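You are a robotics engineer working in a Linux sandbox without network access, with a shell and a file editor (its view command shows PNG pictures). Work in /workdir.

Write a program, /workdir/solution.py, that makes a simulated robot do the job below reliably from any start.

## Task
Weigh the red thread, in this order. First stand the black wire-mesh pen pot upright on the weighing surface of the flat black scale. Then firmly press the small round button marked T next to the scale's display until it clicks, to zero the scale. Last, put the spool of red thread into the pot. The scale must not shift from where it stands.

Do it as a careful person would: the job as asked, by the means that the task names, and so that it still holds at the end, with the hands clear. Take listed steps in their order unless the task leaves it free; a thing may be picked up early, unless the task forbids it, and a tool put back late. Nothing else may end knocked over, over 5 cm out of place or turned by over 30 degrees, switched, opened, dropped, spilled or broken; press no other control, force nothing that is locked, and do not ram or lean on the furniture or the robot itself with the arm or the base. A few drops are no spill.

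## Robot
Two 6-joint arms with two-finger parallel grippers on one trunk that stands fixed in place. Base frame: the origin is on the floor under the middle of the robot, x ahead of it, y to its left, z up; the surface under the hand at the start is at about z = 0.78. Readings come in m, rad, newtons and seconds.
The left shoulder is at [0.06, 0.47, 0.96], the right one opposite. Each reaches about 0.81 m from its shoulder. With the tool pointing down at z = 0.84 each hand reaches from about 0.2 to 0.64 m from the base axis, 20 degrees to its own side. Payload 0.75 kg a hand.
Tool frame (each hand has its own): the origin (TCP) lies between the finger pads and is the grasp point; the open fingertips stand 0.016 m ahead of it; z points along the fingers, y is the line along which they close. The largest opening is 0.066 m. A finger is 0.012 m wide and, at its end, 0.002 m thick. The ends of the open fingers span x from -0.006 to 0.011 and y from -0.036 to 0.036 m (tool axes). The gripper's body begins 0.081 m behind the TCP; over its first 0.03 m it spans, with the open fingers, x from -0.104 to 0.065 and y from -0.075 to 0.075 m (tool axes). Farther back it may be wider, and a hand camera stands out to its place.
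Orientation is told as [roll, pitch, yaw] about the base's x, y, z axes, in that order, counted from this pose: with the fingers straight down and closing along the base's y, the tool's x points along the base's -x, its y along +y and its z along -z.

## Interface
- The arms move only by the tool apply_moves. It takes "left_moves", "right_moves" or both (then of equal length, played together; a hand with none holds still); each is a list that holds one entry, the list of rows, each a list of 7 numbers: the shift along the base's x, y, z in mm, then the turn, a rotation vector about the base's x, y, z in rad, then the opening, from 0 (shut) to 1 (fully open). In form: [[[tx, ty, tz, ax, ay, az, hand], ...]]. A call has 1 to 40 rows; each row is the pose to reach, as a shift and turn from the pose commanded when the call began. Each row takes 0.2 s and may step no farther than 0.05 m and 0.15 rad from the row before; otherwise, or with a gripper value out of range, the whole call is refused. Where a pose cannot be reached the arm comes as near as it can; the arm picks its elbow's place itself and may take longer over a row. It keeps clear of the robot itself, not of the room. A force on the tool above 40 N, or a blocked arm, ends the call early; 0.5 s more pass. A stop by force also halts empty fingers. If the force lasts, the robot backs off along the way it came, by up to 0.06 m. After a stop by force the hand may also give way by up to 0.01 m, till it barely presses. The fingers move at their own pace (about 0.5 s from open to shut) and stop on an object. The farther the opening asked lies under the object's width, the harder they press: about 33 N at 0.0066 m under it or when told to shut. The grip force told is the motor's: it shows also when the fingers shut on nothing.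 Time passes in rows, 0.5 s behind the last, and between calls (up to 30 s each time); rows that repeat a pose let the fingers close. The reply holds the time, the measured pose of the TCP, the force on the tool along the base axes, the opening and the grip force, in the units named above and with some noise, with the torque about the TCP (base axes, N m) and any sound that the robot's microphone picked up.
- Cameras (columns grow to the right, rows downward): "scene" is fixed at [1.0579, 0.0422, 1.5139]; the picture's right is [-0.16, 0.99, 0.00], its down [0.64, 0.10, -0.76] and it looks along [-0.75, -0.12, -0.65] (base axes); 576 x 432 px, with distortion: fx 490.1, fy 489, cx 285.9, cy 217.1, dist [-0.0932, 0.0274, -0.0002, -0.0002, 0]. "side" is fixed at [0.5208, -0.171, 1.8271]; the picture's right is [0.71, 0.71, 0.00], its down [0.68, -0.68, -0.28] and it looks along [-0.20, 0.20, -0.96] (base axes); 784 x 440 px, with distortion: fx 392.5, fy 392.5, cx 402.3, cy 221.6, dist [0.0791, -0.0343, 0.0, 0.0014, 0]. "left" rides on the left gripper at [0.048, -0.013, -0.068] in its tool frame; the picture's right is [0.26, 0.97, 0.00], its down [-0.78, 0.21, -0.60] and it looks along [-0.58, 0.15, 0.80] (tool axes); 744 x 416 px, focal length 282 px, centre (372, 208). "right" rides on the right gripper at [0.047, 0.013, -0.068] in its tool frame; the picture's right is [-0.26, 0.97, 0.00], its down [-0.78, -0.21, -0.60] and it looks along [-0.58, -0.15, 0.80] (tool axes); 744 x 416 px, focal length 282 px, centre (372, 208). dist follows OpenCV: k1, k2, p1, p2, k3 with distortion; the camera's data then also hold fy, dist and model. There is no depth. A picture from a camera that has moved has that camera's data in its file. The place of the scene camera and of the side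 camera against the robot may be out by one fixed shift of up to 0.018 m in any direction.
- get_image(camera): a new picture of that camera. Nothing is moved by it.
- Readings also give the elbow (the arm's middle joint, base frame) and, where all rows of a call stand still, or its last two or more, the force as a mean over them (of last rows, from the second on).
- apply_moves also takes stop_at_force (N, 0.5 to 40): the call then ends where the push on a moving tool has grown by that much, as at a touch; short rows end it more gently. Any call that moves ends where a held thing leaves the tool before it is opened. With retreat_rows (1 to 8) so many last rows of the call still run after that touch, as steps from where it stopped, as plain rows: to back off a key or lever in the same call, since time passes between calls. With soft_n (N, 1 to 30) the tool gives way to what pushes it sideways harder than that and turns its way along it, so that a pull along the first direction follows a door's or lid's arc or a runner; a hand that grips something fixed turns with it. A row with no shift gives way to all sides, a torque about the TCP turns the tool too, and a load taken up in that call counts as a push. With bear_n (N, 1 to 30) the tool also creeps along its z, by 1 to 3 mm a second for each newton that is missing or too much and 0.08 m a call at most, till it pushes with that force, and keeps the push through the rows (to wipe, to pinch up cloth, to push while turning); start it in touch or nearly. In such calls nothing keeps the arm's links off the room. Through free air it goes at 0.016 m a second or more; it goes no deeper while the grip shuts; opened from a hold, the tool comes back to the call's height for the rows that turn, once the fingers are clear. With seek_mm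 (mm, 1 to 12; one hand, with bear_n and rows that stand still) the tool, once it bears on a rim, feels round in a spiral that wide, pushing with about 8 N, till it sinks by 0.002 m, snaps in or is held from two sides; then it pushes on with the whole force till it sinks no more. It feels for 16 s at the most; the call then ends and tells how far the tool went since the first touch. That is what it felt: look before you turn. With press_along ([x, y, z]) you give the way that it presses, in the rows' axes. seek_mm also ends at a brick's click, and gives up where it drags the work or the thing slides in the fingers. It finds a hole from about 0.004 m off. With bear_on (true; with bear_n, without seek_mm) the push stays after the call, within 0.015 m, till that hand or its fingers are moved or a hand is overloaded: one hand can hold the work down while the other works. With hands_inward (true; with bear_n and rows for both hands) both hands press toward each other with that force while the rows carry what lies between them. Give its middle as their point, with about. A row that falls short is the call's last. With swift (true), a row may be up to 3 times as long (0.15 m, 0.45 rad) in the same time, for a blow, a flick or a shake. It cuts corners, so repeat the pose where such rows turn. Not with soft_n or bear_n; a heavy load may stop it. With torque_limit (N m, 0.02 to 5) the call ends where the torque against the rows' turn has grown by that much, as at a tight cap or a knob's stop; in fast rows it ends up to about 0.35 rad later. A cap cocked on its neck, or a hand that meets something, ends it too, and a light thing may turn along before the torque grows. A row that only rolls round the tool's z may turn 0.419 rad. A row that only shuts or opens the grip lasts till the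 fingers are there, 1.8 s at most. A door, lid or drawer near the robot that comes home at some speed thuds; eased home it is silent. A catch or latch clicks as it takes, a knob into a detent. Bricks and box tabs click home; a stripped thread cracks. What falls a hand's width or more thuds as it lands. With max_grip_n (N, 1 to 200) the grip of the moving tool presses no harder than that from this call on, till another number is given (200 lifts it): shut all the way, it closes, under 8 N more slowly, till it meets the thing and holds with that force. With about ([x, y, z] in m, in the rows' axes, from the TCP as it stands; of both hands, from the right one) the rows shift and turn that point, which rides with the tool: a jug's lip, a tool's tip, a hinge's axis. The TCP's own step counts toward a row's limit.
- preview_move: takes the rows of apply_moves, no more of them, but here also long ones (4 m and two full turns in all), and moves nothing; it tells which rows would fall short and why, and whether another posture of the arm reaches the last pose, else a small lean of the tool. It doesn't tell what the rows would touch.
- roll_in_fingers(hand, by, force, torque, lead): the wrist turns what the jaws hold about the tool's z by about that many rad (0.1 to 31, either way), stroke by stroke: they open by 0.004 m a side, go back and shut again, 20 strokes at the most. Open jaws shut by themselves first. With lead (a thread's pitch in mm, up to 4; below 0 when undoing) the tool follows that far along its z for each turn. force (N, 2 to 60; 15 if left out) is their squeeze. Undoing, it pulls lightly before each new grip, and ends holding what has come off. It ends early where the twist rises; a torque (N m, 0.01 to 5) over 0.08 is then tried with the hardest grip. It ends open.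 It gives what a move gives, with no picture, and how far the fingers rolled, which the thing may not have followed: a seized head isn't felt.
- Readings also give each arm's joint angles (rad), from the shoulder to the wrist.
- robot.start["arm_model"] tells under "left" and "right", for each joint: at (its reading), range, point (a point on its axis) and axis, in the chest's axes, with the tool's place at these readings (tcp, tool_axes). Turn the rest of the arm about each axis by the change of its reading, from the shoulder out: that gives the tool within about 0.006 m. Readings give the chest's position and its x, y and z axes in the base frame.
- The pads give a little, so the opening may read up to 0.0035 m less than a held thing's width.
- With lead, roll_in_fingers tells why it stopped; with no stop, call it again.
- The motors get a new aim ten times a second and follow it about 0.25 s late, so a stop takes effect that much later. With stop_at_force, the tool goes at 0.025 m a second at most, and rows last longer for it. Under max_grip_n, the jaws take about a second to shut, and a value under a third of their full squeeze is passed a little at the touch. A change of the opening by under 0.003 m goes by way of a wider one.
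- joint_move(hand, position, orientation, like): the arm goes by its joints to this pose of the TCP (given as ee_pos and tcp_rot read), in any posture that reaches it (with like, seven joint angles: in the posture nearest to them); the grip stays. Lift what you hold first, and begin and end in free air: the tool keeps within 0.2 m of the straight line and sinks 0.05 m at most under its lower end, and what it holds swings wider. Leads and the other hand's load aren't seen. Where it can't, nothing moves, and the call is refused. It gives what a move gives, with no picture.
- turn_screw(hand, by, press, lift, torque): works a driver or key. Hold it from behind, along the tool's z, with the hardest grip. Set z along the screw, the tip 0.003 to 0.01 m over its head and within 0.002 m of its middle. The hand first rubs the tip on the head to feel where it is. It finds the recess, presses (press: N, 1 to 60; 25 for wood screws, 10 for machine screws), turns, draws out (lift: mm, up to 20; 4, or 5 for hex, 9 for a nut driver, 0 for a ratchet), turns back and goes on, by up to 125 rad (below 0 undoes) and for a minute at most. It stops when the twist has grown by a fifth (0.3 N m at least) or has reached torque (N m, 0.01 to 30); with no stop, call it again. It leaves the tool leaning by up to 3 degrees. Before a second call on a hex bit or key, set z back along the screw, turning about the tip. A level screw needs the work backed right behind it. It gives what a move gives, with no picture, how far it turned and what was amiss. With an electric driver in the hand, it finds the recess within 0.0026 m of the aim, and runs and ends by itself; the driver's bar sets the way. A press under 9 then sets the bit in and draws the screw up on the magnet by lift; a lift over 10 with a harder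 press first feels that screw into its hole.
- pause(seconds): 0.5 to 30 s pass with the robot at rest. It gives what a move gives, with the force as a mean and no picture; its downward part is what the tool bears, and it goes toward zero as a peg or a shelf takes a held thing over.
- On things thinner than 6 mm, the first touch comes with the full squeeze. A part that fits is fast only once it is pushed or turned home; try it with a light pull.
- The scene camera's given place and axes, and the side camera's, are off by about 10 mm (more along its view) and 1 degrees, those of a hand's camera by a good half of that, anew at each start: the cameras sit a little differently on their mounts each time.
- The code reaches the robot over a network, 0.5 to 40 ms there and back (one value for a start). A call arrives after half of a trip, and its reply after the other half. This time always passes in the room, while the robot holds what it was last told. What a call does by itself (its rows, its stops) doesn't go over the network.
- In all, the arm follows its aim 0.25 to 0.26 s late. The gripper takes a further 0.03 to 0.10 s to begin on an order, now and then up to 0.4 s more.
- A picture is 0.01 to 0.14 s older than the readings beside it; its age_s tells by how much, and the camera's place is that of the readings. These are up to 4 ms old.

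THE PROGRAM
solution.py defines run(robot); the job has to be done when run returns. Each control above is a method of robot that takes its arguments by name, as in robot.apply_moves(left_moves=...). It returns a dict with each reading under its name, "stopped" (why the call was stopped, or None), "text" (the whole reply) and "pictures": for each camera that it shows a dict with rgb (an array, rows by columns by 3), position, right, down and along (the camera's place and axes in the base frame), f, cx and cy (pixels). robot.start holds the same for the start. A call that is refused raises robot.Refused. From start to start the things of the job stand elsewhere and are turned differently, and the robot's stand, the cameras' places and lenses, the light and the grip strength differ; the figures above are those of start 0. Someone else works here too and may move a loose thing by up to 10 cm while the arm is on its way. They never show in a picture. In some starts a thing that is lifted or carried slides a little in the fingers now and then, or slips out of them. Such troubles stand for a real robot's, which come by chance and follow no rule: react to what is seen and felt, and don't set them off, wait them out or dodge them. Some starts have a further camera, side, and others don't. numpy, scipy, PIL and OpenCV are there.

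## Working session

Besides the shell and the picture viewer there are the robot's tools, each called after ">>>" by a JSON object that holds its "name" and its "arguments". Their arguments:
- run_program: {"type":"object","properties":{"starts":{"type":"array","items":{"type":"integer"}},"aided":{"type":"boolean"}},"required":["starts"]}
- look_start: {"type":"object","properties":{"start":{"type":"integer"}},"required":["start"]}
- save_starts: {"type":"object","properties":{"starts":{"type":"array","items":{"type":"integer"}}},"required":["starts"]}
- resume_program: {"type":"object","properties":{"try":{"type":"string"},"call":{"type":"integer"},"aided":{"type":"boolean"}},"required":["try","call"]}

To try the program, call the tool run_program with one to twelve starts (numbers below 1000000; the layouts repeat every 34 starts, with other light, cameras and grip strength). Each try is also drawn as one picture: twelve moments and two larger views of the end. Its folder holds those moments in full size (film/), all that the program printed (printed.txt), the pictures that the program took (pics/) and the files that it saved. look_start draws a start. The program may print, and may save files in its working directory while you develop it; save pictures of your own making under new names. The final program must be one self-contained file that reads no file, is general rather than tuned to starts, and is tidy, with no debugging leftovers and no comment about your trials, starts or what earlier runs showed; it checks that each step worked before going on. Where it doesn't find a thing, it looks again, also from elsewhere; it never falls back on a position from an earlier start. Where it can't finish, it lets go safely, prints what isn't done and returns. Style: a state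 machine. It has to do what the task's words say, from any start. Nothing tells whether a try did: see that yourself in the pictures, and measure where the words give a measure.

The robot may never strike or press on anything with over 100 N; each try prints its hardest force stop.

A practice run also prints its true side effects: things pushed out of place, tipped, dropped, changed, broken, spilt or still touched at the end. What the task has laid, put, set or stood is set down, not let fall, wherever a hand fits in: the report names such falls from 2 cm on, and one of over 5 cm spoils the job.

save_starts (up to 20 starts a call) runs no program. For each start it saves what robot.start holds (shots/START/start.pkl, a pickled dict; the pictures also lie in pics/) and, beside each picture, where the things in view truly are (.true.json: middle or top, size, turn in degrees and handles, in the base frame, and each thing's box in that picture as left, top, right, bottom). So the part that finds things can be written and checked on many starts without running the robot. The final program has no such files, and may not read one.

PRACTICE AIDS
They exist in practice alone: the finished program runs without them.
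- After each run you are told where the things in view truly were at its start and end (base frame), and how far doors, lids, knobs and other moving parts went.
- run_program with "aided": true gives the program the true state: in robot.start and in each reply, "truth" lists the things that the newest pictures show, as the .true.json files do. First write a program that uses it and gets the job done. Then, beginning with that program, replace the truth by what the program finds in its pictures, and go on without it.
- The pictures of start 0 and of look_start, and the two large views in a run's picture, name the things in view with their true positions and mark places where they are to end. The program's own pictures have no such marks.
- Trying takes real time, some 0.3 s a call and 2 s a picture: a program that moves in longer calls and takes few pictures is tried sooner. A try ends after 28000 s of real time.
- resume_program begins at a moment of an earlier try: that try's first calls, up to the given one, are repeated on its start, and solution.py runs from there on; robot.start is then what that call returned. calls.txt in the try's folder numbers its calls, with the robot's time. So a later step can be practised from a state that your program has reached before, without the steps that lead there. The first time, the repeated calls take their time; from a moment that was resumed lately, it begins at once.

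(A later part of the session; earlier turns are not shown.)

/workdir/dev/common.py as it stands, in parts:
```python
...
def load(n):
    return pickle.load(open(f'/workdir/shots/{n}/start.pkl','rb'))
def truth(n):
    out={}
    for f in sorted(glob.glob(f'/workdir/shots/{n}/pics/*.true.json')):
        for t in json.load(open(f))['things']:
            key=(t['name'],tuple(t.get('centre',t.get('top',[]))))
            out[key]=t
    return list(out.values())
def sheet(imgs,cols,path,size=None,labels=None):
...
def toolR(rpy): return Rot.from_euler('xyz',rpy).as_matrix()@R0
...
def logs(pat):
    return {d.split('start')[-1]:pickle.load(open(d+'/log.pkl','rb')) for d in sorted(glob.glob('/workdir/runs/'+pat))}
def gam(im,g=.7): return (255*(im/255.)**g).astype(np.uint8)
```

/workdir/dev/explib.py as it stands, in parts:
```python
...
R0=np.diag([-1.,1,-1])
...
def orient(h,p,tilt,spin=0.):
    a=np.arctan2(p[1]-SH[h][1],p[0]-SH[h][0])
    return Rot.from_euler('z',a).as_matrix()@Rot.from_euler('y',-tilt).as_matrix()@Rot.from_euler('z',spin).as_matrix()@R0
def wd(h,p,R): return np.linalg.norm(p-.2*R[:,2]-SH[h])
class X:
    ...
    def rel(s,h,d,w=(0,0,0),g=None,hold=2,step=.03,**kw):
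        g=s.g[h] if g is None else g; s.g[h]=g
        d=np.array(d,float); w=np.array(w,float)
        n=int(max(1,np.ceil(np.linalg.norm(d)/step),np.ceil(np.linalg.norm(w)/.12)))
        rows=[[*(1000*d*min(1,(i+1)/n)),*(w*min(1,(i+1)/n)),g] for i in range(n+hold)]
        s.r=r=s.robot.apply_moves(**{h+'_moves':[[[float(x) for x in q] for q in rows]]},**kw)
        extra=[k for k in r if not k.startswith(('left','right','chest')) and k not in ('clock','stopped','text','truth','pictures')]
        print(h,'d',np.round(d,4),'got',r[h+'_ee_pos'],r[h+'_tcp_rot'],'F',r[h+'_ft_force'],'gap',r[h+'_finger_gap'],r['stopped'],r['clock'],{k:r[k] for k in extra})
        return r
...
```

View /workdir/view/a.png

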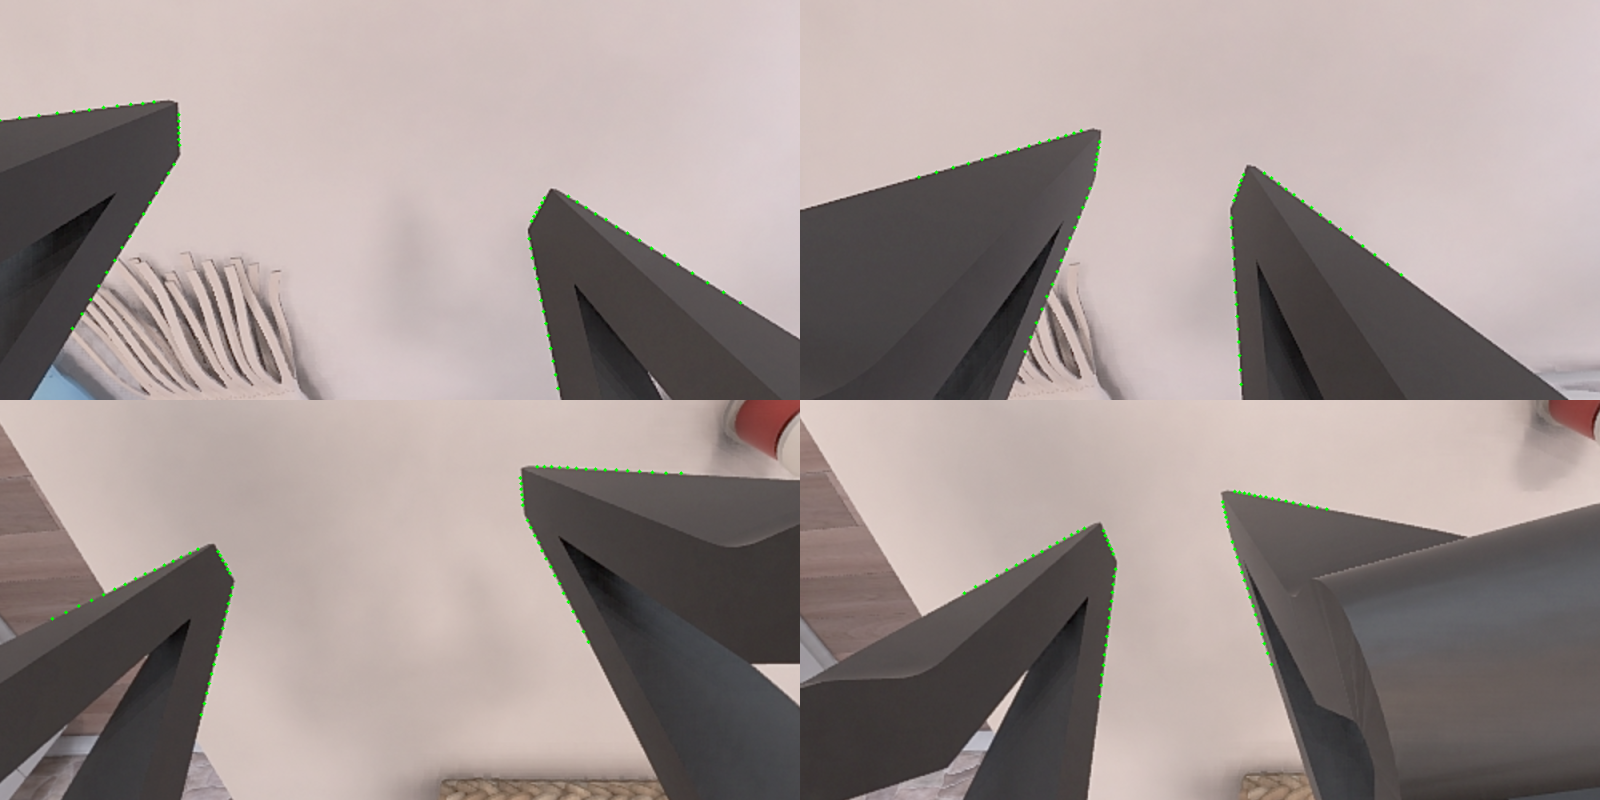

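```bash
cd /workdir/dev; cat > scal.py <<'E'
from common import *
from scipy.optimize import least_squares
from scipy.ndimage import map_coordinates
fg,MO,Rn=pickle.load(open('fing.pkl','rb'))
A=logs('004_*')
def nominal(h): return np.array([.0475,.013*(1 if h=='right' else -1),-.0682])
def model(g):
    hw,hl,r,t,dx,dy,dw,dh,bx,by,br=g; P=[];N=[];K=[]
    for k in range(4):
        a=k*np.pi/2; R=np.array([[np.cos(a),-np.sin(a)],[np.sin(a),np.cos(a)]]); w,l=(hw,hl) if k%2==0 else (hl,hw)
        for s in np.linspace(-l+r,l-r,22): P.append(R@[w,s]);N.append(R@[1,0]);K.append(0)
        for b in np.linspace(0,np.pi/2,6)[1:-1]: n=np.array([np.cos(b),np.sin(b)]); P.append(R@([w-r,l-r]+r*n));N.append(R@n);K.append(0)
        w,l=(dw,dh) if k%2==0 else (dh,dw)
        for s in np.linspace(-l+.003,l-.003,12 if k%2 else 6): P.append(R@[w,s]+[dx,dy]);N.append(R@[-1,0]);K.append(1)
    return np.c_[P,np.zeros(len(P))],np.c_[N,np.zeros(len(P))],np.array(K)
def place(g,mod,S,yaw,C):
    P,N,K=mod; R=Rot.from_euler('z',yaw).as_matrix(); P=P@R.T+[S[0],S[1],.798]; N=N@R.T
    P[:,2]-=g[3]*((K==0)&(((C-P)*N).sum(1)>0))
    return P,N
def pj(C,R,X):
    q=(X-C)@R; return 281.6*q[:,:2]/np.maximum(q[:,2:],.01)+[372,208]
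def normals(C,R,P,N):
    u=pj(C,R,P); t=pj(C,R,P+.001*np.cross(N,[0,0,1]))-u; t/=np.linalg.norm(t,axis=1)[:,None]+1e-9; n=np.c_[-t[:,1],t[:,0]]
    return u,n*np.sign(((pj(C,R,P+.001*N)-u)*n).sum(1))[:,None]
def fmask(h,m,gap=.066):
    M=np.zeros((416,744),np.uint8); R=Rn[h]@Rot.from_rotvec(m[3:]).as_matrix()
    for s in (1,-1):
        X=np.array([[x*(.005+.33*l),s*(gap/2+(.098*l if i else .002+.42*l)),.016-l] for x in(1,-1) for i in(0,1) for l in(0,.055)])
        cv2.fillConvexPoly(M,cv2.convexHull(pj(nominal(h)+m[:3],R,X).astype(np.int32)),1)
    return cv2.dilate(M,np.ones((9,9)))
g=np.array([.085,.11,.017,.005,0,-.086,.033,.014,.055,-.086,.009])
if __name__=='__main__':
  V=[]
  for k,L in A.items():
    for i,e in enumerate(L):
        if e['tag'] not in('scale','pot'): continue
        h=e['cam']; m=MO[k,h]; T=[t for t in truth(int(k)) if t['name']=='parcel scale'][0]
        Rt=toolR(e['read'][h+'_tcp_rot']); C=np.array(e['read'][h+'_ee_pos'])+Rt@(nominal(h)+m[:3]); R=Rt@Rn[h]@Rot.from_rotvec(m[3:]).as_matrix()
        G=np.log(e['pic']['rgb'].astype(np.float32).mean(2)+20)
        V.append(dict(k=k,i=i,h=h,S=np.array(T['centre']),yaw=np.radians(T['yaw']),C=C,R=R,G=cv2.GaussianBlur(G,(0,0),.9),M=fmask(h,m),e=e,p=np.zeros(6)))
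  def cam(v,p): return v['C']+p[:3],Rot.from_rotvec(p[3:]).as_matrix()@v['R']
  mod=model(g)
  for v in V:
    G=cv2.GaussianBlur(v['G'],(0,0),3); gx=cv2.Sobel(G,-1,1,0)*(1-v['M']); gy=cv2.Sobel(G,-1,0,1)*(1-v['M']); best=(-1e9,)
    P,N=place(g,mod,v['S'],v['yaw'],v['C'])
    for rz in np.radians([-6,-3,0,3,6]):
        C,R=cam(v,np.array([0,0,0,0,0,rz])); u,n=normals(C,R,P,N)
        d=np.stack(np.meshgrid(np.arange(-45,46,3),np.arange(-45,46,3)),-1).reshape(-1,2)
        q=(u[None]+d[:,None]).astype(int); ok=(q>=0).all(2)&(q<[744,416]).all(2); q=np.clip(q,0,[743,415])
        sc=(np.clip(gx[q[...,1],q[...,0]]*n[:,0]+gy[q[...,1],q[...,0]]*n[:,1],-.5,.8)*ok).sum(1)
        if sc.max()>best[0]: best=(sc.max(),rz,u,d[sc.argmax()])
    ok=(best[2]>0).all(1)&(best[2]<[744,416]).all(1)
    v['p']=least_squares(lambda p:np.r_[(pj(*cam(v,p),P)-best[2]-best[3])[ok].ravel()*.3,p/[.01,.01,.01,.05,.05,.05]],np.zeros(6)).x
  def meas(v,r):
    C,R=cam(v,v['p']); P,N=place(g,mod,v['S'],v['yaw'],C); u,n=normals(C,R,P,N)
    o=np.arange(-r,r+.01,.25); Q=u[:,None]+o[None,:,None]*n[:,None]
    d=np.gradient(map_coordinates(v['G'],[Q[...,1],Q[...,0]],order=1,mode='nearest'),axis=1)*4; q=u+o[d.argmax(1)][:,None]*n
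    ok=(q>3).all(1)&(q<[740,412]).all(1)&(d.max(1)>.08); qi=np.clip(q,0,[743,415]).astype(int); ok&=v['M'][qi[:,1],qi[:,0]]==0
    v['q'],v['n'],v['ok']=q,n,ok
  def rs(v,p,g,mod):
    C,R=cam(v,p); P,N=place(g,mod,v['S'],v['yaw'],v['C']+v['p'][:3]); return (((pj(C,R,P)-v['q'])*v['n']).sum(1))[v['ok']]
  def fit(v):
    f=least_squares(lambda p:np.r_[rs(v,p,g,mod),.5*p/[.01,.01,.01,.05,.05,.05]],v['p'],loss='soft_l1',f_scale=.7,x_scale=[.01]*3+[.05]*3); v['p']=f.x; v['rms']=np.median(abs(f.fun)); v['cov']=np.linalg.inv(f.jac.T@f.jac)
  for r in (14,10,7,4,3,3,2,2,2):
    for v in V: meas(v,r); fit(v)
    W=[v for v in V if v['ok'].sum()>60 and v['rms']<1.5]
    free=[2,3,4,5,6,7]; H=np.zeros((6,6)); b=np.zeros(6)
    for v in W:
        r0=rs(v,v['p'],g,mod); w=1/np.sqrt(1+(r0/.5)**2)
        Jp=np.array([(rs(v,v['p']+1e-5*np.eye(6)[j],g,mod)-r0)/1e-5 for j in range(6)]).T*w[:,None]
        Jg=np.array([(rs(v,v['p'],g+1e-5*np.eye(11)[j],model(g+1e-5*np.eye(11)[j]))-r0)/1e-5 for j in free]).T*w[:,None]
        Jg-=Jp@np.linalg.lstsq(Jp,Jg,rcond=None)[0]; H+=Jg.T@Jg; b+=Jg.T@(r0*w)
    g[free]-=np.linalg.solve(H,b); mod=model(g); print(r,len(W),g*1000,np.median([v['rms'] for v in W]))
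  pickle.dump((g,[{k:x for k,x in v.items() if k not in('G','M')} for v in V]),open('scal.pkl','wb'))
  ims=[]
  xs,ys=np.meshgrid(np.arange(-.1,.1,.00025),np.arange(-.05,-.125,-.00025))
  for v in [v for v in V if v['i']==23][:4]:
    X=np.c_[xs.ravel(),ys.ravel(),0*xs.ravel()]@Rot.from_euler('z',v['yaw']).as_matrix().T+[*v['S'][:2],.798]
    u=pj(*cam(v,v['p']),X).reshape(*xs.shape,2).astype(np.float32); ims.append(gam(cv2.remap(v['e']['pic']['rgb'],u[...,0],u[...,1],cv2.INTER_CUBIC)))
  sheet(ims,2,'../view/a.png')
E
time python3 scal.py
```

```text
14 86 [ 85.     110.      19.3868   4.1334  -0.4578 -86.3522  31.3972  12.8954  55.     -86.       9.    ] 0.4032636318434276
10 86 [ 85.     110.      19.6748   3.8986  -0.4648 -86.3424  30.9885  12.6082  55.     -86.       9.    ] 0.19696254938484245
7 86 [ 85.     110.      19.7158   3.8668  -0.4412 -86.3082  30.8436  12.4786  55.     -86.       9.    ] 0.19332732472956501
4 84 [ 85.     110.      19.6947   4.0416  -0.4354 -86.2815  30.7902  12.4192  55.     -86.       9.    ] 0.20769383686949044
3 84 [ 85.     110.      19.6947   4.2304  -0.4306 -86.2637  30.7686  12.3946  55.     -86.       9.    ] 0.22618980900333474
3 84 [ 85.     110.      19.6918   4.3397  -0.4338 -86.2547  30.7686  12.3844  55.     -86.       9.    ] 0.22543132037140567
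2 84 [ 85.     110.      19.6879   4.4134  -0.4383 -86.2559  30.7701  12.3808  55.     -86.       9.    ] 0.22784471627350128
2 84 [ 85.     110.      19.6731   4.4297  -0.4401 -86.2518  30.7735  12.3757  55.     -86.       9.    ] 0.22914237766325984
2 84 [ 85.     110.      19.6612   4.4588  -0.4401 -86.2573  30.7738  12.3743  55.     -86.       9.    ] 0.23193269186427648
real	0m48.860s
user	0m47.038s
sys	0m1.227s
```

View /workdir/view/a.png

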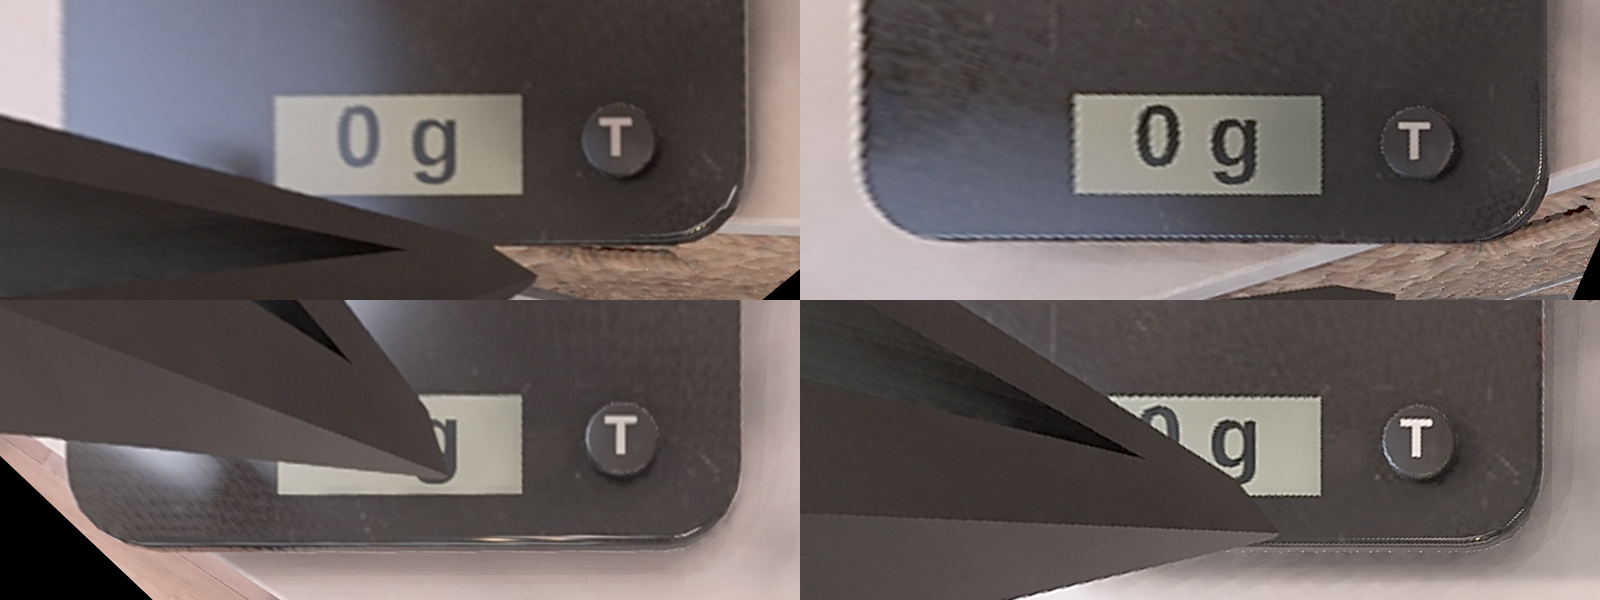

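```bash
cd /workdir/dev; cat > err.py <<'E'
from common import *
from scipy.optimize import least_squares
g,V=pickle.load(open('scal.pkl','rb'))
for v in V:
    e=v['e']; h=v['h']; Rt=toolR(e['read'][h+'_tcp_rot']); t=np.array(e['read'][h+'_ee_pos'])
    E=Rot.from_rotvec(v['p'][3:]).as_matrix(); v['dt']=v['C']+v['p'][:3]+E@(t-v['C'])-t
    q=e['read'][h+'_joint angles']; a=q[0]*(1 if h=='right' else -1); Z=Rot.from_euler('z',-a).as_matrix()
    if v['k'] in('4','10','16') and v['ok'].sum()>55 and v['rms']<.6: print(v['k'],h[0],v['i'],v['ok'].sum(),'%.2f'%v['rms'],'dt(rad,tan,z)',(Z@v['dt']*1000).round(1),'rot',np.degrees(Z@v['p'][3:]).round(1),'sd',np.degrees(np.sqrt(np.diag(v['cov'])[3:])).round(1),np.round(np.array(q)[[1,3,4,5,6]],2))
E
python3 err.py
```

```text
10 l 6 89 0.25 dt(rad,tan,z) [-4.   2.6 -2.5] rot [ 3.1 -0.5  1.7] sd [0.3 0.3 0.3] [ 0.46  1.1   0.    1.24 -0.  ]
10 l 7 113 0.25 dt(rad,tan,z) [-4.1 -2.6 -3.9] rot [ 2.1 -0.4 -0.5] sd [0.2 0.2 0.2] [ 0.25  1.73 -0.01  0.55  0.01]
10 l 8 71 0.20 dt(rad,tan,z) [-2.2 -2.9 -1.3] rot [ 2.3  0.1 -0.2] sd [0.3 0.3 0.3] [ 0.33  1.54 -0.01  0.74  0.51]
10 l 9 98 0.24 dt(rad,tan,z) [-3.5  3.4 -3.8] rot [ 2.6 -0.6  0.2] sd [0.3 0.3 0.3] [ 0.21  1.57  0.01  0.84 -0.51]
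10 r 16 66 0.03 dt(rad,tan,z) [-8.1  1.6  5.2] rot [-1.9  0.9  2.4] sd [0.9 1.  0.3] [ 0.53  0.87 -0.    1.74 -0.  ]
10 r 17 72 0.10 dt(rad,tan,z) [-6.  -4.2  1.7] rot [-1.3  1.1  3.1] sd [0.4 0.3 0.3] [ 0.15  1.67  0.    1.06 -0.01]
10 r 18 84 0.26 dt(rad,tan,z) [-3.4 -9.4  3.8] rot [0.1 1.5 3.2] sd [0.4 0.5 0.2] [ 0.52  1.17  0.    1.46 -0.61]
10 r 19 57 0.24 dt(rad,tan,z) [-4.2  0.2  4.3] rot [-1.1  1.5  2.7] sd [0.5 0.5 0.2] [0.53 1.15 0.   1.47 0.6 ]
10 r 20 79 0.15 dt(rad,tan,z) [-5.7 -2.1 -1.6] rot [-2.   1.   3.2] sd [0.2 0.2 0.2] [-0.02  2.12  0.02  0.52 -0.03]
10 r 21 102 0.22 dt(rad,tan,z) [-6.4 -3.7  2.8] rot [-0.7  1.   3.2] sd [0.4 0.2 0.2] [ 0.19  1.7   0.    1.25 -0.  ]
10 r 22 100 0.24 dt(rad,tan,z) [-6.1 -2.5 -0.1] rot [-1.3  1.1  3.7] sd [0.3 0.1 0.2] [ 0.05  2.12  0.    0.71 -0.01]
10 r 23 90 0.23 dt(rad,tan,z) [-5.9 -1.5 -0.2] rot [-1.3  1.3  3.9] sd [0.2 0.1 0.2] [0.19 2.13 0.   0.57 0.  ]
10 r 24 77 0.25 dt(rad,tan,z) [-2.2  0.6  4.4] rot [-0.8  1.6  3.2] sd [0.5 0.3 0.1] [0.2  1.7  0.   1.25 1.2 ]
10 r 25 99 0.25 dt(rad,tan,z) [-3.6 -7.8  3.2] rot [-0.7  1.2  3.3] sd [0.2 0.2 0.2] [ 0.21  1.69  0.    1.26 -1.21]
10 r 26 66 0.08 dt(rad,tan,z) [-7.8  1.1  5.3] rot [-1.8  1.   2.5] sd [0.8 1.  0.3] [ 0.53  0.87 -0.    1.74  0.  ]
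16 l 6 73 0.06 dt(rad,tan,z) [-4.8 -0.3 -0.7] rot [-0.6 -0.2  2.2] sd [0.4 0.3 0.3] [ 0.41  1.17 -0.    1.22 -0.  ]
16 l 7 86 0.21 dt(rad,tan,z) [-5.1  0.3 -1.4] rot [-1.2 -0.1  1.9] sd [0.2 0.1 0.2] [ 0.22  1.77  0.    0.54 -0.  ]
16 l 8 72 0.03 dt(rad,tan,z) [-3.6 -2.7 -0.3] rot [-0.8  0.1  2.2] sd [0.3 0.2 0.2] [ 0.29  1.6  -0.01  0.73  0.52]
16 l 9 93 0.03 dt(rad,tan,z) [-5.5  3.8 -0.5] rot [-1.3 -0.2  1.7] sd [0.3 0.2 0.2] [ 0.18  1.62  0.    0.83 -0.51]
16 r 16 75 0.25 dt(rad,tan,z) [ 0.9 -1.6  0.7] rot [-4.3  0.7  1.5] sd [0.6 0.7 0.2] [ 0.58  0.78 -0.    1.74 -0.  ]
16 r 17 82 0.18 dt(rad,tan,z) [-1.4 -2.5 -0.4] rot [-4.4  0.3  3.5] sd [0.3 0.3 0.2] [0.22 1.57 0.   1.09 0.  ]
16 r 18 77 0.28 dt(rad,tan,z) [ 1.3 -8.1  0.5] rot [-3.4  0.8  3. ] sd [0.4 0.5 0.2] [ 0.62  0.99 -0.    1.54 -0.61]
16 r 20 91 0.22 dt(rad,tan,z) [-3.7  1.7 -2.5] rot [-4.3  0.1  4.7] sd [0.2 0.2 0.2] [ 0.05  2.03  0.01  0.53 -0.01]
16 r 21 125 0.24 dt(rad,tan,z) [-2.  -3.1 -0.2] rot [-4.4  0.3  3.6] sd [0.2 0.2 0.1] [ 0.33  1.5   0.    1.32 -0.  ]
16 r 22 121 0.23 dt(rad,tan,z) [-3.6  0.  -1.8] rot [-4.3  0.2  4.7] sd [0.1 0.2 0.1] [ 0.17  1.95  0.    0.76 -0.01]
16 r 23 115 0.25 dt(rad,tan,z) [-3.8  1.4 -2. ] rot [-3.9  0.2  5.1] sd [0.1 0.1 0.1] [ 0.3   1.97 -0.01  0.62  0.01]
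16 r 24 106 0.24 dt(rad,tan,z) [1.3 0.6 0.1] rot [-4.3  0.6  3.7] sd [0.3 0.2 0.1] [0.33 1.5  0.   1.31 1.2 ]
16 r 25 89 0.24 dt(rad,tan,z) [-0.4 -7.2 -0.3] rot [-4.3 -0.   3.6] sd [0.7 0.3 0.2] [ 0.34  1.49  0.    1.32 -1.21]
16 r 26 78 0.21 dt(rad,tan,z) [ 0.6 -0.4  0.8] rot [-4.6  0.7  1.6] sd [0.6 0.6 0.2] [ 0.59  0.79 -0.    1.74 -0.  ]
4 l 4 65 0.21 dt(rad,tan,z) [-8.   5.8  2.1] rot [-2.3 -0.2 -0.7] sd [0.4 0.6 0.4] [ 0.71  0.71  0.    1.59 -0.  ]
4 l 6 104 0.05 dt(rad,tan,z) [-8.9  4.3  2.1] rot [-1.5 -0.5 -0.7] sd [0.3 0.2 0.3] [ 0.67  0.88  0.    0.99 -0.01]
4 l 7 111 0.20 dt(rad,tan,z) [-8.   3.2  1.9] rot [-1.4 -0.5 -0.5] sd [0.2 0.2 0.2] [ 0.79  0.82 -0.    0.92  0.  ]
4 l 8 85 0.20 dt(rad,tan,z) [-7.2  1.3  3.1] rot [-1.6 -0.3 -0.7] sd [0.3 0.2 0.2] [0.83 0.73 0.   0.98 0.5 ]
4 l 9 113 0.23 dt(rad,tan,z) [-8.1  4.7  1.1] rot [-1.3 -0.7 -0.4] sd [0.2 0.2 0.2] [ 0.68  0.86  0.    1.   -0.51]
4 r 16 63 0.04 dt(rad,tan,z) [-5.6  1.1  4. ] rot [-1.3  0.7  2.6] sd [0.8 0.9 0.3] [ 0.44  1.01  0.    1.69 -0.  ]
4 r 17 65 0.17 dt(rad,tan,z) [-4.  -0.9  1.7] rot [-1.6  1.   2.7] sd [0.5 0.6 0.3] [ 0.08  1.75 -0.    1.04  0.  ]
4 r 18 84 0.47 dt(rad,tan,z) [-2.5 -5.2  2.1] rot [-0.7  1.   2.8] sd [0.4 0.4 0.1] [ 0.44  1.28 -0.    1.42 -0.61]
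4 r 19 56 0.15 dt(rad,tan,z) [-2.4  1.9  2.7] rot [-1.2  1.1  2.7] sd [0.6 0.7 0.3] [0.45 1.27 0.   1.42 0.6 ]
4 r 20 68 0.14 dt(rad,tan,z) [-3.8  0.  -0.7] rot [-2.1  0.9  2.7] sd [0.3 0.2 0.2] [-0.07  2.18  0.01  0.52 -0.01]
4 r 21 128 0.23 dt(rad,tan,z) [-4.5 -2.1  2.2] rot [-0.9  0.8  3. ] sd [0.3 0.2 0.1] [0.12 1.8  0.   1.22 0.  ]
4 r 22 116 0.25 dt(rad,tan,z) [-5.4 -0.9  0.1] rot [-1.5  0.7  3.2] sd [0.2 0.2 0.1] [-0.01  2.2   0.    0.7  -0.  ]
4 r 23 97 0.26 dt(rad,tan,z) [-5.1 -0.9 -1.1] rot [-1.5  0.6  3.2] sd [0.2 0.1 0.1] [ 0.13  2.22  0.    0.53 -0.  ]
4 r 24 67 0.03 dt(rad,tan,z) [-1.9  1.7  2.2] rot [-0.9  0.9  2.9] sd [0.4 0.3 0.1] [0.13 1.79 0.   1.23 1.2 ]
4 r 25 124 0.25 dt(rad,tan,z) [-1.8 -6.9  2.5] rot [-0.8  0.8  3.1] sd [0.2 0.2 0.1] [ 0.13  1.79  0.    1.23 -1.21]
4 r 26 63 0.21 dt(rad,tan,z) [-5.9  1.1  4. ] rot [-1.3  0.6  2.6] sd [0.8 0.9 0.3] [ 0.44  1.   -0.    1.69  0.  ]
```

```bash
cd /workdir/dev; cat >> common.py <<'E'
def fk(h,q):
    s=1 if h=='right' else -1; q=np.array(q,float)
    if len(q)==7: q=q[[0,1,3,4,5,6]]
    p=np.array([.06,-.47*s,.96]); R=np.eye(3); ax=[];pt=[]
    for a,v,l in zip(q,([0,0,s],[0,1,0],[0,1,0],[0,0,s],[0,1,0],[0,0,s]),([0,0,0],[.06,0,.3],[0,0,.3],[0,0,0],[0,0,0],[0,0,.1997])):
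        ax.append(R@v); pt.append(p); R=R@Rot.from_rotvec(a*np.array(v,float)).as_matrix(); p=p+R@l
    return p,R,np.array(ax),np.array(pt)
E
cat > err2.py <<'E'
from common import *
from scipy.optimize import least_squares
g,V=pickle.load(open('scal.pkl','rb'))
V=[v for v in V if v['ok'].sum()>55 and v['rms']<.6]
d=[]
for v in V:
    e=v['e']; h=v['h']; p,R,ax,pt=fk(h,e['read'][h+'_joint angles']); d.append(np.r_[1000*(p-e['read'][h+'_ee_pos']),Rot.from_matrix(R@toolR(e['read'][h+'_tcp_rot']).T).as_rotvec()*1000])
    v['J']=np.r_[np.cross(ax,v['C']-pt).T,ax.T]; v['Rt']=R; v['W']=np.linalg.cholesky(np.linalg.inv(v['cov']*.25+np.diag([.0003]*3+[.001]*3)**2)).T
    # gravity torque proxies
    v['tg']=np.array([sum(m*np.cross(c-pt[j],[0,0,-9.8])@ax[j] for m,c,jj in((.8,(pt[1]+pt[2])/2,1),(.7,(pt[2]+pt[4])/2,2),(.9,pt[4]+.08*R[:,2],5)) if jj>=j) for j in range(6)])
    v['tf']=(np.r_[np.cross(ax,p-pt).T,ax.T]).T@np.r_[e['read'][h+'_ft_force'],e['read'][h+'_ft_torque']]
print(np.mean(d,0),np.std(d,0))
keys=sorted({(v['k'],v['h']) for v in V})
def pred(p,v):
    i=keys.index((v['k'],v['h'])); o=p[15+12*i:27+12*i]
    return v['J']@(o[:6]+p[3:9]*v['tg']+p[9:15]*v['tf'])+np.r_[v['Rt']@(p[:3]+o[6:9]),v['Rt']@o[9:]]
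def res(p):
    return np.r_[np.concatenate([v['W']@(pred(p,v)-v['p']) for v in V]),(p[15:].reshape(-1,12)/([.05]*6+[.0005]*3+[.007]*3)).ravel(),p[3:15]/.02]
f=least_squares(res,np.zeros(15+12*len(keys)),loss='soft_l1',x_scale='jac'); p=f.x
print('finger off',p[:3]*1000,'flex',p[3:9],'fric',p[9:15]); print(np.median(abs(f.fun)))
for i,k in enumerate(keys): print(k,np.degrees(p[15+12*i:21+12*i]).round(1),(p[21+12*i:24+12*i]*1000).round(1),np.degrees(p[24+12*i:27+12*i]).round(1))
r=np.array([pred(p,v)-v['p'] for v in V]); print(np.median(abs(r),0)*([1000]*3+[57.3]*3),np.percentile(abs(r),90,axis=0)*([1000]*3+[57.3]*3))
E
python3 err2.py
```

```text
[ 0.2294  0.0447 -0.1482 -0.3059  0.2979  0.3446] [0.3047 0.322  0.3371 1.1325 0.9843 1.3931]
finger off [ 4.8938  0.3676 -2.737 ] flex [-0.     -0.001  -0.0033  0.0046 -0.0068 -0.    ] fric [ 0.0002  0.0001  0.0001  0.0011 -0.0003  0.0022]
0.49950856765454366
('10', 'left') [ 1.2  0.8  0.9 -4.1 -0.7  2.8] [ 0.1 -0.   0.1] [ 0.  -0.1 -0. ]
('10', 'right') [ 0.   0.7 -0.1 -1.   1.6 -3. ] [-0.5 -0.8  0.3] [-0.2 -0.1  0.1]
('16', 'left') [-0.1  0.6  0.6  0.1  0.2  2.3] [-0. -1. -0.] [-0.1 -0.3  0.2]
('16', 'right') [ 1.4  1.   0.4 -4.3 -0.1 -1. ] [-0.9  0.  -0.2] [ 0.2 -0.  -0.1]
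('19', 'left') [ 0.2 -0.3  2.5 -0.3 -1.9 -2.5] [ 0.3 -0.1  0.3] [-0.  -0.4  0. ]
('19', 'right') [ 0.2  0.6  0.5 -0.8  0.2 -2.9] [-0.3  0.1 -0.1] [ 0.2 -0.1 -0.1]
('4', 'left') [-0.5 -0.8  3.   1.6 -1.3 -1.2] [-0.   1.2 -0. ] [ 0.3  0.  -0.3]
('4', 'right') [ 0.1  0.9 -0.1 -0.9  1.  -2.5] [-0.2 -0.1 -0.1] [ 0.1 -0.1 -0. ]
('5', 'left') [-0.2  0.5  0.9 -0.5  0.2  0.3] [ 0.2 -0.1 -0.5] [ 0.3 -0.1  0. ]
('5', 'right') [ 1.4  0.9  0.3 -3.5 -0.2  1.3] [-0.3  0.1 -0. ] [ 0.2 -0.  -0.1]
('7', 'left') [ 1.   0.1  1.6 -1.8 -2.   1.7] [1.6 0.1 0.2] [ 0.  -0.3 -0.1]
('7', 'right') [ 0.4  0.   1.1 -0.5 -0.9  2. ] [0.9 0.7 0.1] [ 0.2 -0.4 -0.1]
[0.6079 0.707  0.6157 0.1691 0.1306 0.0645] [4.0173 3.272  1.4041 0.4388 0.6551 0.2945]
```

```bash
cd /workdir; cat dev/explib.py > solution.py; cat >> solution.py <<'E'
def run(robot):
    rng=np.random.default_rng(int(abs(robot.start['left_ee_pos'][0])*1e4)); log=[]; H=('left','right')
    cmd={}
    for h,y in zip(H,(.35,-.35)):
        p=np.array([.38,y,1.0]); r=robot.joint_move(hand=h,position=p.tolist(),orientation=[0,0,0]); cmd[h]=(p,R0)
    log.append((dict(cmd),{k:v for k,v in r.items() if k not in('truth','pictures')},0,0))
    for i in range(110):
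        kw={}; new={}; n=1; big=rng.random()<.35
        for h,s in zip(H,(1,-1)):
            p,R=cmd[h]
            while True:
                if big:
                    p2=np.array([rng.uniform(.28,.56),s*rng.uniform(.13,.45),rng.uniform(.93,1.03)]); R2=orient(h,p2,rng.uniform(-.1,.5),rng.uniform(-.6,.6))
                else:
                    m=rng.choice([.002,.005,.012,.03]); p2=p+rng.normal(size=3)*m*.6; R2=Rot.from_rotvec(rng.normal(size=3)*rng.choice([0,0,.02])).as_matrix()@R
                if wd(h,p2,R2)<.585 and p2[2]>.92 and abs(p2[1])>.12 and p2[0]<.57: break
            new[h]=(p2,R2); w=Rot.from_matrix(R2@R.T).as_rotvec()
            n=max(n,int(np.ceil(np.linalg.norm(p2-p)/.03)),int(np.ceil(np.linalg.norm(w)/.12)))
        hold=int(rng.choice([0,2,2,4]))
        for h in H:
            d=new[h][0]-cmd[h][0]; w=Rot.from_matrix(new[h][1]@cmd[h][1].T).as_rotvec()
            kw[h+'_moves']=[[[*map(float,1000*d*min(1,(j+1)/n)),*map(float,w*min(1,(j+1)/n)),1] for j in range(n+hold)]]
        r=robot.apply_moves(**kw); cmd=new
        log.append((dict(cmd),{k:v for k,v in r.items() if k not in('truth','pictures')},n,hold))
        if i%10==0:
            r=robot.pause(seconds=2); log.append((dict(cmd),{k:v for k,v in r.items() if k not in('truth','pictures')},0,10))
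    pickle.dump(log,open('log.pkl','wb'))
E
```

```text
(no output)
```

>>> {"name": "run_program", "arguments": {"starts": [9,21]}}

```text
start 9: the program ran to its end; ended at 226 s after 123 calls; force stops 0; side effects: none; picture: runs/005_start9/film.png
truly, at the start (base frame, m): pen pot middle [0.436, 0.156, 0.829], turned -101.0 degrees; parcel scale pan top [0.457, -0.179, 0.798], turned -61.0 degrees; parcel scale tare button middle [0.392, -0.278, 0.799], slid to -0.0 (shut 0.0, open 0.002); thread spool middle [0.41, -0.467, 0.801], turned 165.0 degrees; parcel scale middle [0.441, -0.188, 0.789], turned -61.0 degrees; thread spool middle [0.305, -0.38, 0.801], turned -90.0 degrees
truly, at the end (base frame, m): pen pot middle [0.436, 0.156, 0.829], turned -101.0 degrees; parcel scale pan top [0.457, -0.179, 0.798], turned -61.0 degrees; parcel scale tare button middle [0.392, -0.278, 0.799], slid to -0.0 (shut 0.0, open 0.002); thread spool middle [0.41, -0.467, 0.801], turned 165.0 degrees; parcel scale middle [0.441, -0.188, 0.789], turned -61.0 degrees; thread spool middle [0.305, -0.38, 0.801], turned -90.0 degrees; pack of black mini mesh middle [0.711, -0.41, 0.877]
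truly, parts that move: parcel scale tare button slides from 0 (shut) to 2 (open) mm: -0 at the start, -0 to -0 on the way, -0 at the end

start 21: the program ran to its end; ended at 211 s after 123 calls; force stops 0; side effects: none; picture: runs/005_start21/film.png
truly, at the start (base frame, m): pen pot middle [0.389, 0.206, 0.829], turned 85.0 degrees; parcel scale pan top [0.425, -0.097, 0.798], turned -68.0 degrees; parcel scale tare button middle [0.349, -0.187, 0.799], slid to -0.0 (shut 0.0, open 0.002); thread spool middle [0.385, -0.491, 0.801], turned -145.0 degrees; parcel scale middle [0.408, -0.104, 0.789], turned -68.0 degrees; thread spool middle [0.316, -0.38, 0.801], turned -90.0 degrees
truly, at the end (base frame, m): pen pot middle [0.389, 0.206, 0.829], turned 85.0 degrees; parcel scale pan top [0.425, -0.097, 0.798], turned -68.0 degrees; parcel scale tare button middle [0.349, -0.187, 0.799], slid to -0.0 (shut 0.0, open 0.002); thread spool middle [0.385, -0.491, 0.801], turned -145.0 degrees; parcel scale middle [0.408, -0.104, 0.789], turned -68.0 degrees; pack of black mini mesh middle [0.711, -0.41, 0.877]; thread spool middle [0.316, -0.38, 0.801], turned -90.0 degrees; pack of navy mini mesh middle [0.794, -0.42, 0.88]; small wicker basket middle [0.778, -0.437, 0.867], turned -92.0 degrees; pack of white mini mesh middle [0.82, -0.452, 0.887]; pack of beige mini mesh middle [0.844, -0.465, 0.882]; white headband middle [0.759, 0.647, 0.887]; blue fringe purse middle [0.694, 0.078, 0.792]; cream fringe purse middle [0.683, 0.241, 0.792]; upper inner right basket middle [0.472, -0.166, 0.545], turned -90.0 degrees
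truly, parts that move: parcel scale tare button slides from 0 (shut) to 2 (open) mm: -0 at the start, -0 to -0 on the way, -0 at the end
```

```bash
cd /workdir/dev; cat >> common.py <<'E'
def ik(h,p,R):
    s=1 if h=='right' else -1; w=p-.1997*R[:,2]-[.06,-.47*s,.96]; a=np.arctan2(w[1],w[0]); r=np.hypot(w[0],w[1]); d=np.hypot(r,w[2]); U=np.hypot(.06,.3)
    e=np.arccos(np.clip((d*d-U*U-.09)/(2*U*.3),-1,1)); b=np.arctan2(r,w[2])-np.arctan2(.3*np.sin(e),U+.3*np.cos(e)); k=np.arctan2(.06,.3)
    M=Rot.from_euler('ZY',[a,b+e]).as_matrix().T@R; z=Rot.from_matrix(M).as_euler('ZYZ')
    return np.array([s*a,b-k,e+k,s*z[0],z[1],s*z[2]])
E
cat > fr.py <<'E'
from common import *
from scipy.optimize import least_squares
for k,L in logs('005_*').items():
  for h in('left','right'):
    qc=np.array([ik(h,*e[0][h]) for e in L]); q=np.array([e[1][h+'_joint angles'] for e in L])[:,[0,1,3,4,5,6]]; hold=np.array([e[3] for e in L])
    tf=[]
    for e,qq in zip(L,q):
        p,R,ax,pt=fk(h,qq); tf.append(np.c_[np.cross(ax,p-pt),ax]@np.r_[e[1][h+'_ft_force'],e[1][h+'_ft_torque']])
    tf=np.array(tf); lag=(qc-q)*1000; dq=np.diff(qc,axis=0,prepend=qc[:1])*1000
    print(k,h)
    for j in range(6):
        A=np.c_[tf[:,j],np.ones(len(q))]; c=np.linalg.lstsq(A,lag[:,j],rcond=None)[0]
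        def sim(p):
            x=lag[0,j]; o=[x]
            for i in range(1,len(q)): o.append(p[0]+np.clip(lag[i-1,j]+dq[i,j]-p[0],-p[1],p[1]))
            return np.array(o)-lag[:,j]
        f=least_squares(sim,[0,8.])
        print('  j',j,'lag+ %.1f±%.1f lag- %.1f±%.1f'%(lag[dq[:,j]>40,j].mean(),lag[dq[:,j]>40,j].std(),lag[dq[:,j]<-40,j].mean(),lag[dq[:,j]<-40,j].std()),'play',f.x.round(1),'rms %.1f'%f.fun.std(),'| lag=%.2f*tau+%.1f rms %.1f'%(c[0],c[1],(A@c-lag[:,j]).std()))
for i in range(20,48): print(L[i][2],hold[i],dq[i].round(0).astype(int),lag[i].round(0).astype(int))
E
python3 fr.py 2>&1 | grep -v Warn
```

```text
21 left
  j 0 lag+ 3.3±2.6 lag- -3.7±2.3 play [-0.1  3.4] rms 2.0 | lag=-5.84*tau+-0.4 rms 2.6
  j 1 lag+ -4.4±3.4 lag- -32.9±9.4 play [-19.7  14.9] rms 4.7 | lag=1.45*tau+-16.7 rms 13.3
  j 2 lag+ 1.2±5.3 lag- -11.4±4.3 play [-4.6  5.9] rms 4.1 | lag=-1.24*tau+-3.8 rms 4.6
  j 3 lag+ 4.2±2.5 lag- -1.1±1.3 play [-0.   2.2] rms 2.7 | lag=1.00*tau+-0.1 rms 3.3
  j 4 lag+ 2.2±4.0 lag- -7.6±4.7 play [-2.4  4.3] rms 3.3 | lag=0.31*tau+-2.2 rms 5.0
  j 5 lag+ 4.2±4.4 lag- -3.2±3.4 play [0.8 3.7] rms 3.3 | lag=-29.41*tau+0.8 rms 4.5
21 right
  j 0 lag+ 3.9±2.6 lag- -4.4±3.4 play [-0.4  4.2] rms 2.6 | lag=-6.93*tau+-0.7 rms 3.5
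  j 1 lag+ -4.2±4.0 lag- -28.7±9.1 play [-17.7  13.7] rms 4.9 | lag=1.71*tau+-16.4 rms 12.6
  j 2 lag+ 3.2±3.4 lag- -14.8±5.1 play [-6.  9.] rms 3.8 | lag=-1.89*tau+-5.0 rms 4.3
  j 3 lag+ 3.6±3.7 lag- -2.2±4.9 play [-0.3  2.4] rms 2.5 | lag=3.32*tau+-0.4 rms 3.2
  j 4 lag+ 5.7±4.1 lag- -4.8±5.0 play [0.  5.3] rms 3.9 | lag=0.97*tau+-0.7 rms 5.9
  j 5 lag+ 2.8±4.5 lag- -2.7±5.1 play [-0.   4.2] rms 4.6 | lag=-34.10*tau+-0.1 rms 5.8
9 left
  j 0 lag+ 2.8±2.8 lag- -3.2±2.4 play [0.1 2.9] rms 2.6 | lag=-4.35*tau+-0.1 rms 3.3
  j 1 lag+ -3.4±3.6 lag- -32.1±8.4 play [-18.2  15.1] rms 5.3 | lag=2.08*tau+-17.6 rms 14.1
  j 2 lag+ 2.0±5.1 lag- -13.7±4.9 play [-5.6  7.9] rms 4.3 | lag=-1.54*tau+-4.8 rms 5.1
  j 3 lag+ 2.2±3.7 lag- -3.1±4.4 play [-0.1  1.4] rms 2.8 | lag=0.23*tau+-0.3 rms 3.1
  j 4 lag+ 2.4±4.4 lag- -6.4±5.6 play [-1.6  4.3] rms 4.1 | lag=0.25*tau+-1.6 rms 5.7
  j 5 lag+ 4.1±4.8 lag- -1.8±4.4 play [1.3 3.1] rms 4.0 | lag=-24.06*tau+1.4 rms 4.9
9 right
  j 0 lag+ 2.1±3.0 lag- -2.2±2.5 play [-0.2  2.5] rms 2.3 | lag=-5.12*tau+-0.3 rms 2.7
  j 1 lag+ -4.4±2.9 lag- -31.2±9.7 play [-18.2  14.4] rms 5.5 | lag=1.36*tau+-18.5 rms 13.9
  j 2 lag+ 3.7±4.5 lag- -11.9±4.5 play [-3.9  7.9] rms 3.7 | lag=-1.69*tau+-3.6 rms 4.0
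  j 3 lag+ 3.2±3.2 lag- -1.3±0.7 play [-0.3  1.9] rms 2.7 | lag=2.11*tau+0.2 rms 3.0
  j 4 lag+ 2.6±3.6 lag- -8.0±3.6 play [-2.7  5.1] rms 3.2 | lag=0.54*tau+-2.3 rms 5.7
  j 5 lag+ 3.8±4.8 lag- -3.9±4.1 play [0.2 4.4] rms 4.1 | lag=-47.21*tau+-0.1 rms 5.3
6 2 [ -59  500 -372   81  123 -580] [  1  -5 -12   0   1  -2]
1 2 [ -4  11 -14  -1  22  -1] [  1  -4 -12  -1   2   0]
10 2 [ 286  334 -373    1  267  507] [  5  -4 -13  -2   5   8]
1 4 [ 2 -4 -1  0  4  2] [  3  -9 -12  -2   5   8]
0 10 [0 0 0 0 0 0] [  3  -9 -10  -2   5   7]
1 0 [ -6 -26 -36   0  62  -6] [  0 -35 -10  -2   4   2]
2 2 [-2  4 -7  0  3 -2] [ -1 -31 -10  -2   2   0]
7 2 [-491 -264  309    0 -184 -120] [ -3 -36   9   2 -12  -7]
1 2 [-3 -3  0  0  3 -3] [ -2 -39   6   2  -9  -6]
7 0 [ 259  438 -671    0  135 -537] [  0  -6 -19   2   5  -6]
7 4 [-309  -82  224    0   32  -95] [ -1 -43  -1  -2   6  -1]
7 2 [ 130 -905 1005    0 -601  706] [  8 -18   0  -9  -7  15]
1 2 [ 12 -34   4  -8  30  16] [  8 -21   2  -8   0  13]
12 0 [ 443  314 -115    8 -172 -928] [ 2 -5 -8  2 -4 -1]
8 0 [-140  110 -132    0  369  721] [ -2  -4 -11   0   4  12]
0 10 [0 0 0 0 0 0] [ 0 -6 -7 -2  2 12]
2 4 [  5 -44  14  -1  30   6] [  3 -28  -1  -3   4  11]
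1 0 [-40 -13  -5   5  18 -42] [ -2 -28  -5   0   1   4]
1 0 [-46 -47  16   9  23 -31] [ -2 -31   4   2   3  -5]
1 0 [-21 -10  24   3 -14 -23] [  0 -30   6   1  -7  -3]
6 4 [ 233   62   29  -17 -278 -297] [ 3  1  3  0 -6 -2]
11 2 [ 164  327 -629    0  648  174] [ -1  -5 -12   3   2  -3]
1 0 [ 22  38   1   1 -39  22] [  4  -3 -11   3  -4   4]
2 4 [  2  -6  12  -3 -13 -12] [  3 -11   1   0  -3   1]
10 0 [-324  318 -403    2  -97 -431] [ -2   0 -21   2  -2  -5]
11 0 [ -61 -772 1127    0 -335  999] [ -4 -37  14   0  -8   5]
0 10 [0 0 0 0 0 0] [ -2 -34   9   0  -8   5]
5 2 [-285  147 -115    0 -362  -22] [  1  -2 -12  -3  -8   4]
```

```bash
cd /workdir/dev; cat > fr2.py <<'E'
from common import *
from scipy.optimize import least_squares
D=[]
for k,L in logs('005_*').items():
  for h in('left','right'):
    qc=np.array([ik(h,*e[0][h]) for e in L]); q=np.array([e[1][h+'_joint angles'] for e in L])[:,[0,1,3,4,5,6]]
    for i in range(1,len(L)):
        (p0,R0_),(p1,R1)=L[i-1][0][h],L[i][0][h]; n=max(1,L[i][2]); f=1-1/n if n<3 else 1-2/n
        qp=ik(h,p0+(p1-p0)*f,Rot.from_rotvec(f*Rot.from_matrix(R1@R0_.T).as_rotvec()).as_matrix()@R0_)
        P,R,ax,pt=fk(h,q[i]); rad=lambda x:np.hypot(*(x-pt[0])[:2])
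        D.append((qc[i]-q[i],qc[i]-qp,q[i]-q[i-1],[rad(pt[2]),rad(pt[4])-rad(pt[2]),rad(P)-rad(pt[4])],L[i][3],L[i][2]))
lag,last,dq,arm,hold,n=[np.array([d[i] for d in D]) for i in range(6)]
for j in range(6):
  for s in(1,-1):
    for nm,m in (('big',(s*last[:,j]>.01)&(s*dq[:,j]>.05)),('small',(s*last[:,j]>0)&(s*dq[:,j]>.004)&(n<3))):
        A=np.c_[np.ones(m.sum()),arm[m]]; 
        if j in(0,3,5):A=A[:,:1]
        if j==1: A=np.c_[A[:,0],A[:,1]+.7*A[:,2]+.2*A[:,3]]
        if j==2: A=np.c_[A[:,0],.7*A[:,2]+.2*A[:,3]]
        if j==4: A=A[:,[0,3]]
        c=np.linalg.lstsq(A,lag[m,j]*1000,rcond=None)[0]; print(j,s,nm,m.sum(),c.round(1),'mean %.1f rms %.1f'%(lag[m,j].mean()*1000,(A@c-lag[m,j]*1000).std()))
E
python3 fr2.py 2>&1 | grep -v Warn
```

```text
0 1 big 86 [2.7] mean 2.7 rms 2.8
0 1 small 79 [3.2] mean 3.2 rms 2.6
0 -1 big 78 [-3.5] mean -3.5 rms 2.9
0 -1 small 87 [-3.2] mean -3.2 rms 2.6
1 1 big 97 [  2.4 -20.2] mean -4.4 rms 3.4
1 1 small 68 [  8.7 -41.3] mean -4.3 rms 2.6
1 -1 big 65 [  -6.2 -102.2] mean -30.9 rms 4.0
1 -1 small 48 [  -5.4 -104.6] mean -34.7 rms 3.3
2 1 big 80 [ 3.7 -2.7] mean 3.3 rms 3.9
2 1 small 74 [ 2.6 -0.1] mean 2.6 rms 4.2
2 -1 big 109 [-11.2  -9.9] mean -13.3 rms 4.8
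2 -1 small 93 [-11.1  -3.3] mean -11.8 rms 4.1
3 1 big 5 [4.4] mean 4.4 rms 3.8
3 1 small 62 [2.7] mean 2.7 rms 2.9
3 -1 big 9 [-1.7] mean -1.7 rms 3.1
3 -1 small 46 [-2.9] mean -2.9 rms 3.7
4 1 big 95 [  3.5 -25.3] mean 2.9 rms 4.1
4 1 small 97 [  2.8 -23.6] mean 2.1 rms 3.7
4 -1 big 84 [ -3.2 -69.7] mean -7.2 rms 4.2
4 -1 small 78 [ -4.4 -39.2] mean -5.7 rms 3.6
5 1 big 87 [3.6] mean 3.6 rms 4.5
5 1 small 89 [4.9] mean 4.9 rms 4.4
5 -1 big 83 [-2.9] mean -2.9 rms 4.3
5 -1 small 93 [-2.7] mean -2.7 rms 4.3
```

```bash
cd /workdir/dev; cat > pot.py <<'E'
from common import *
A=logs('004_*'); ims=[]
for k in ('4','7','10','16'):
    L=A[k]; ims.append(gam(L[5]['pic']['rgb'][:260,230:490]))
for k in ('5','7','10','16'):
    L=A[k]; ims.append(gam(L[15]['pic']['rgb'][60:200,300:440],1))
sheet(ims,4,'../view/a.png',(450,450))
E
python3 pot.py
```

```text
(no output)
```

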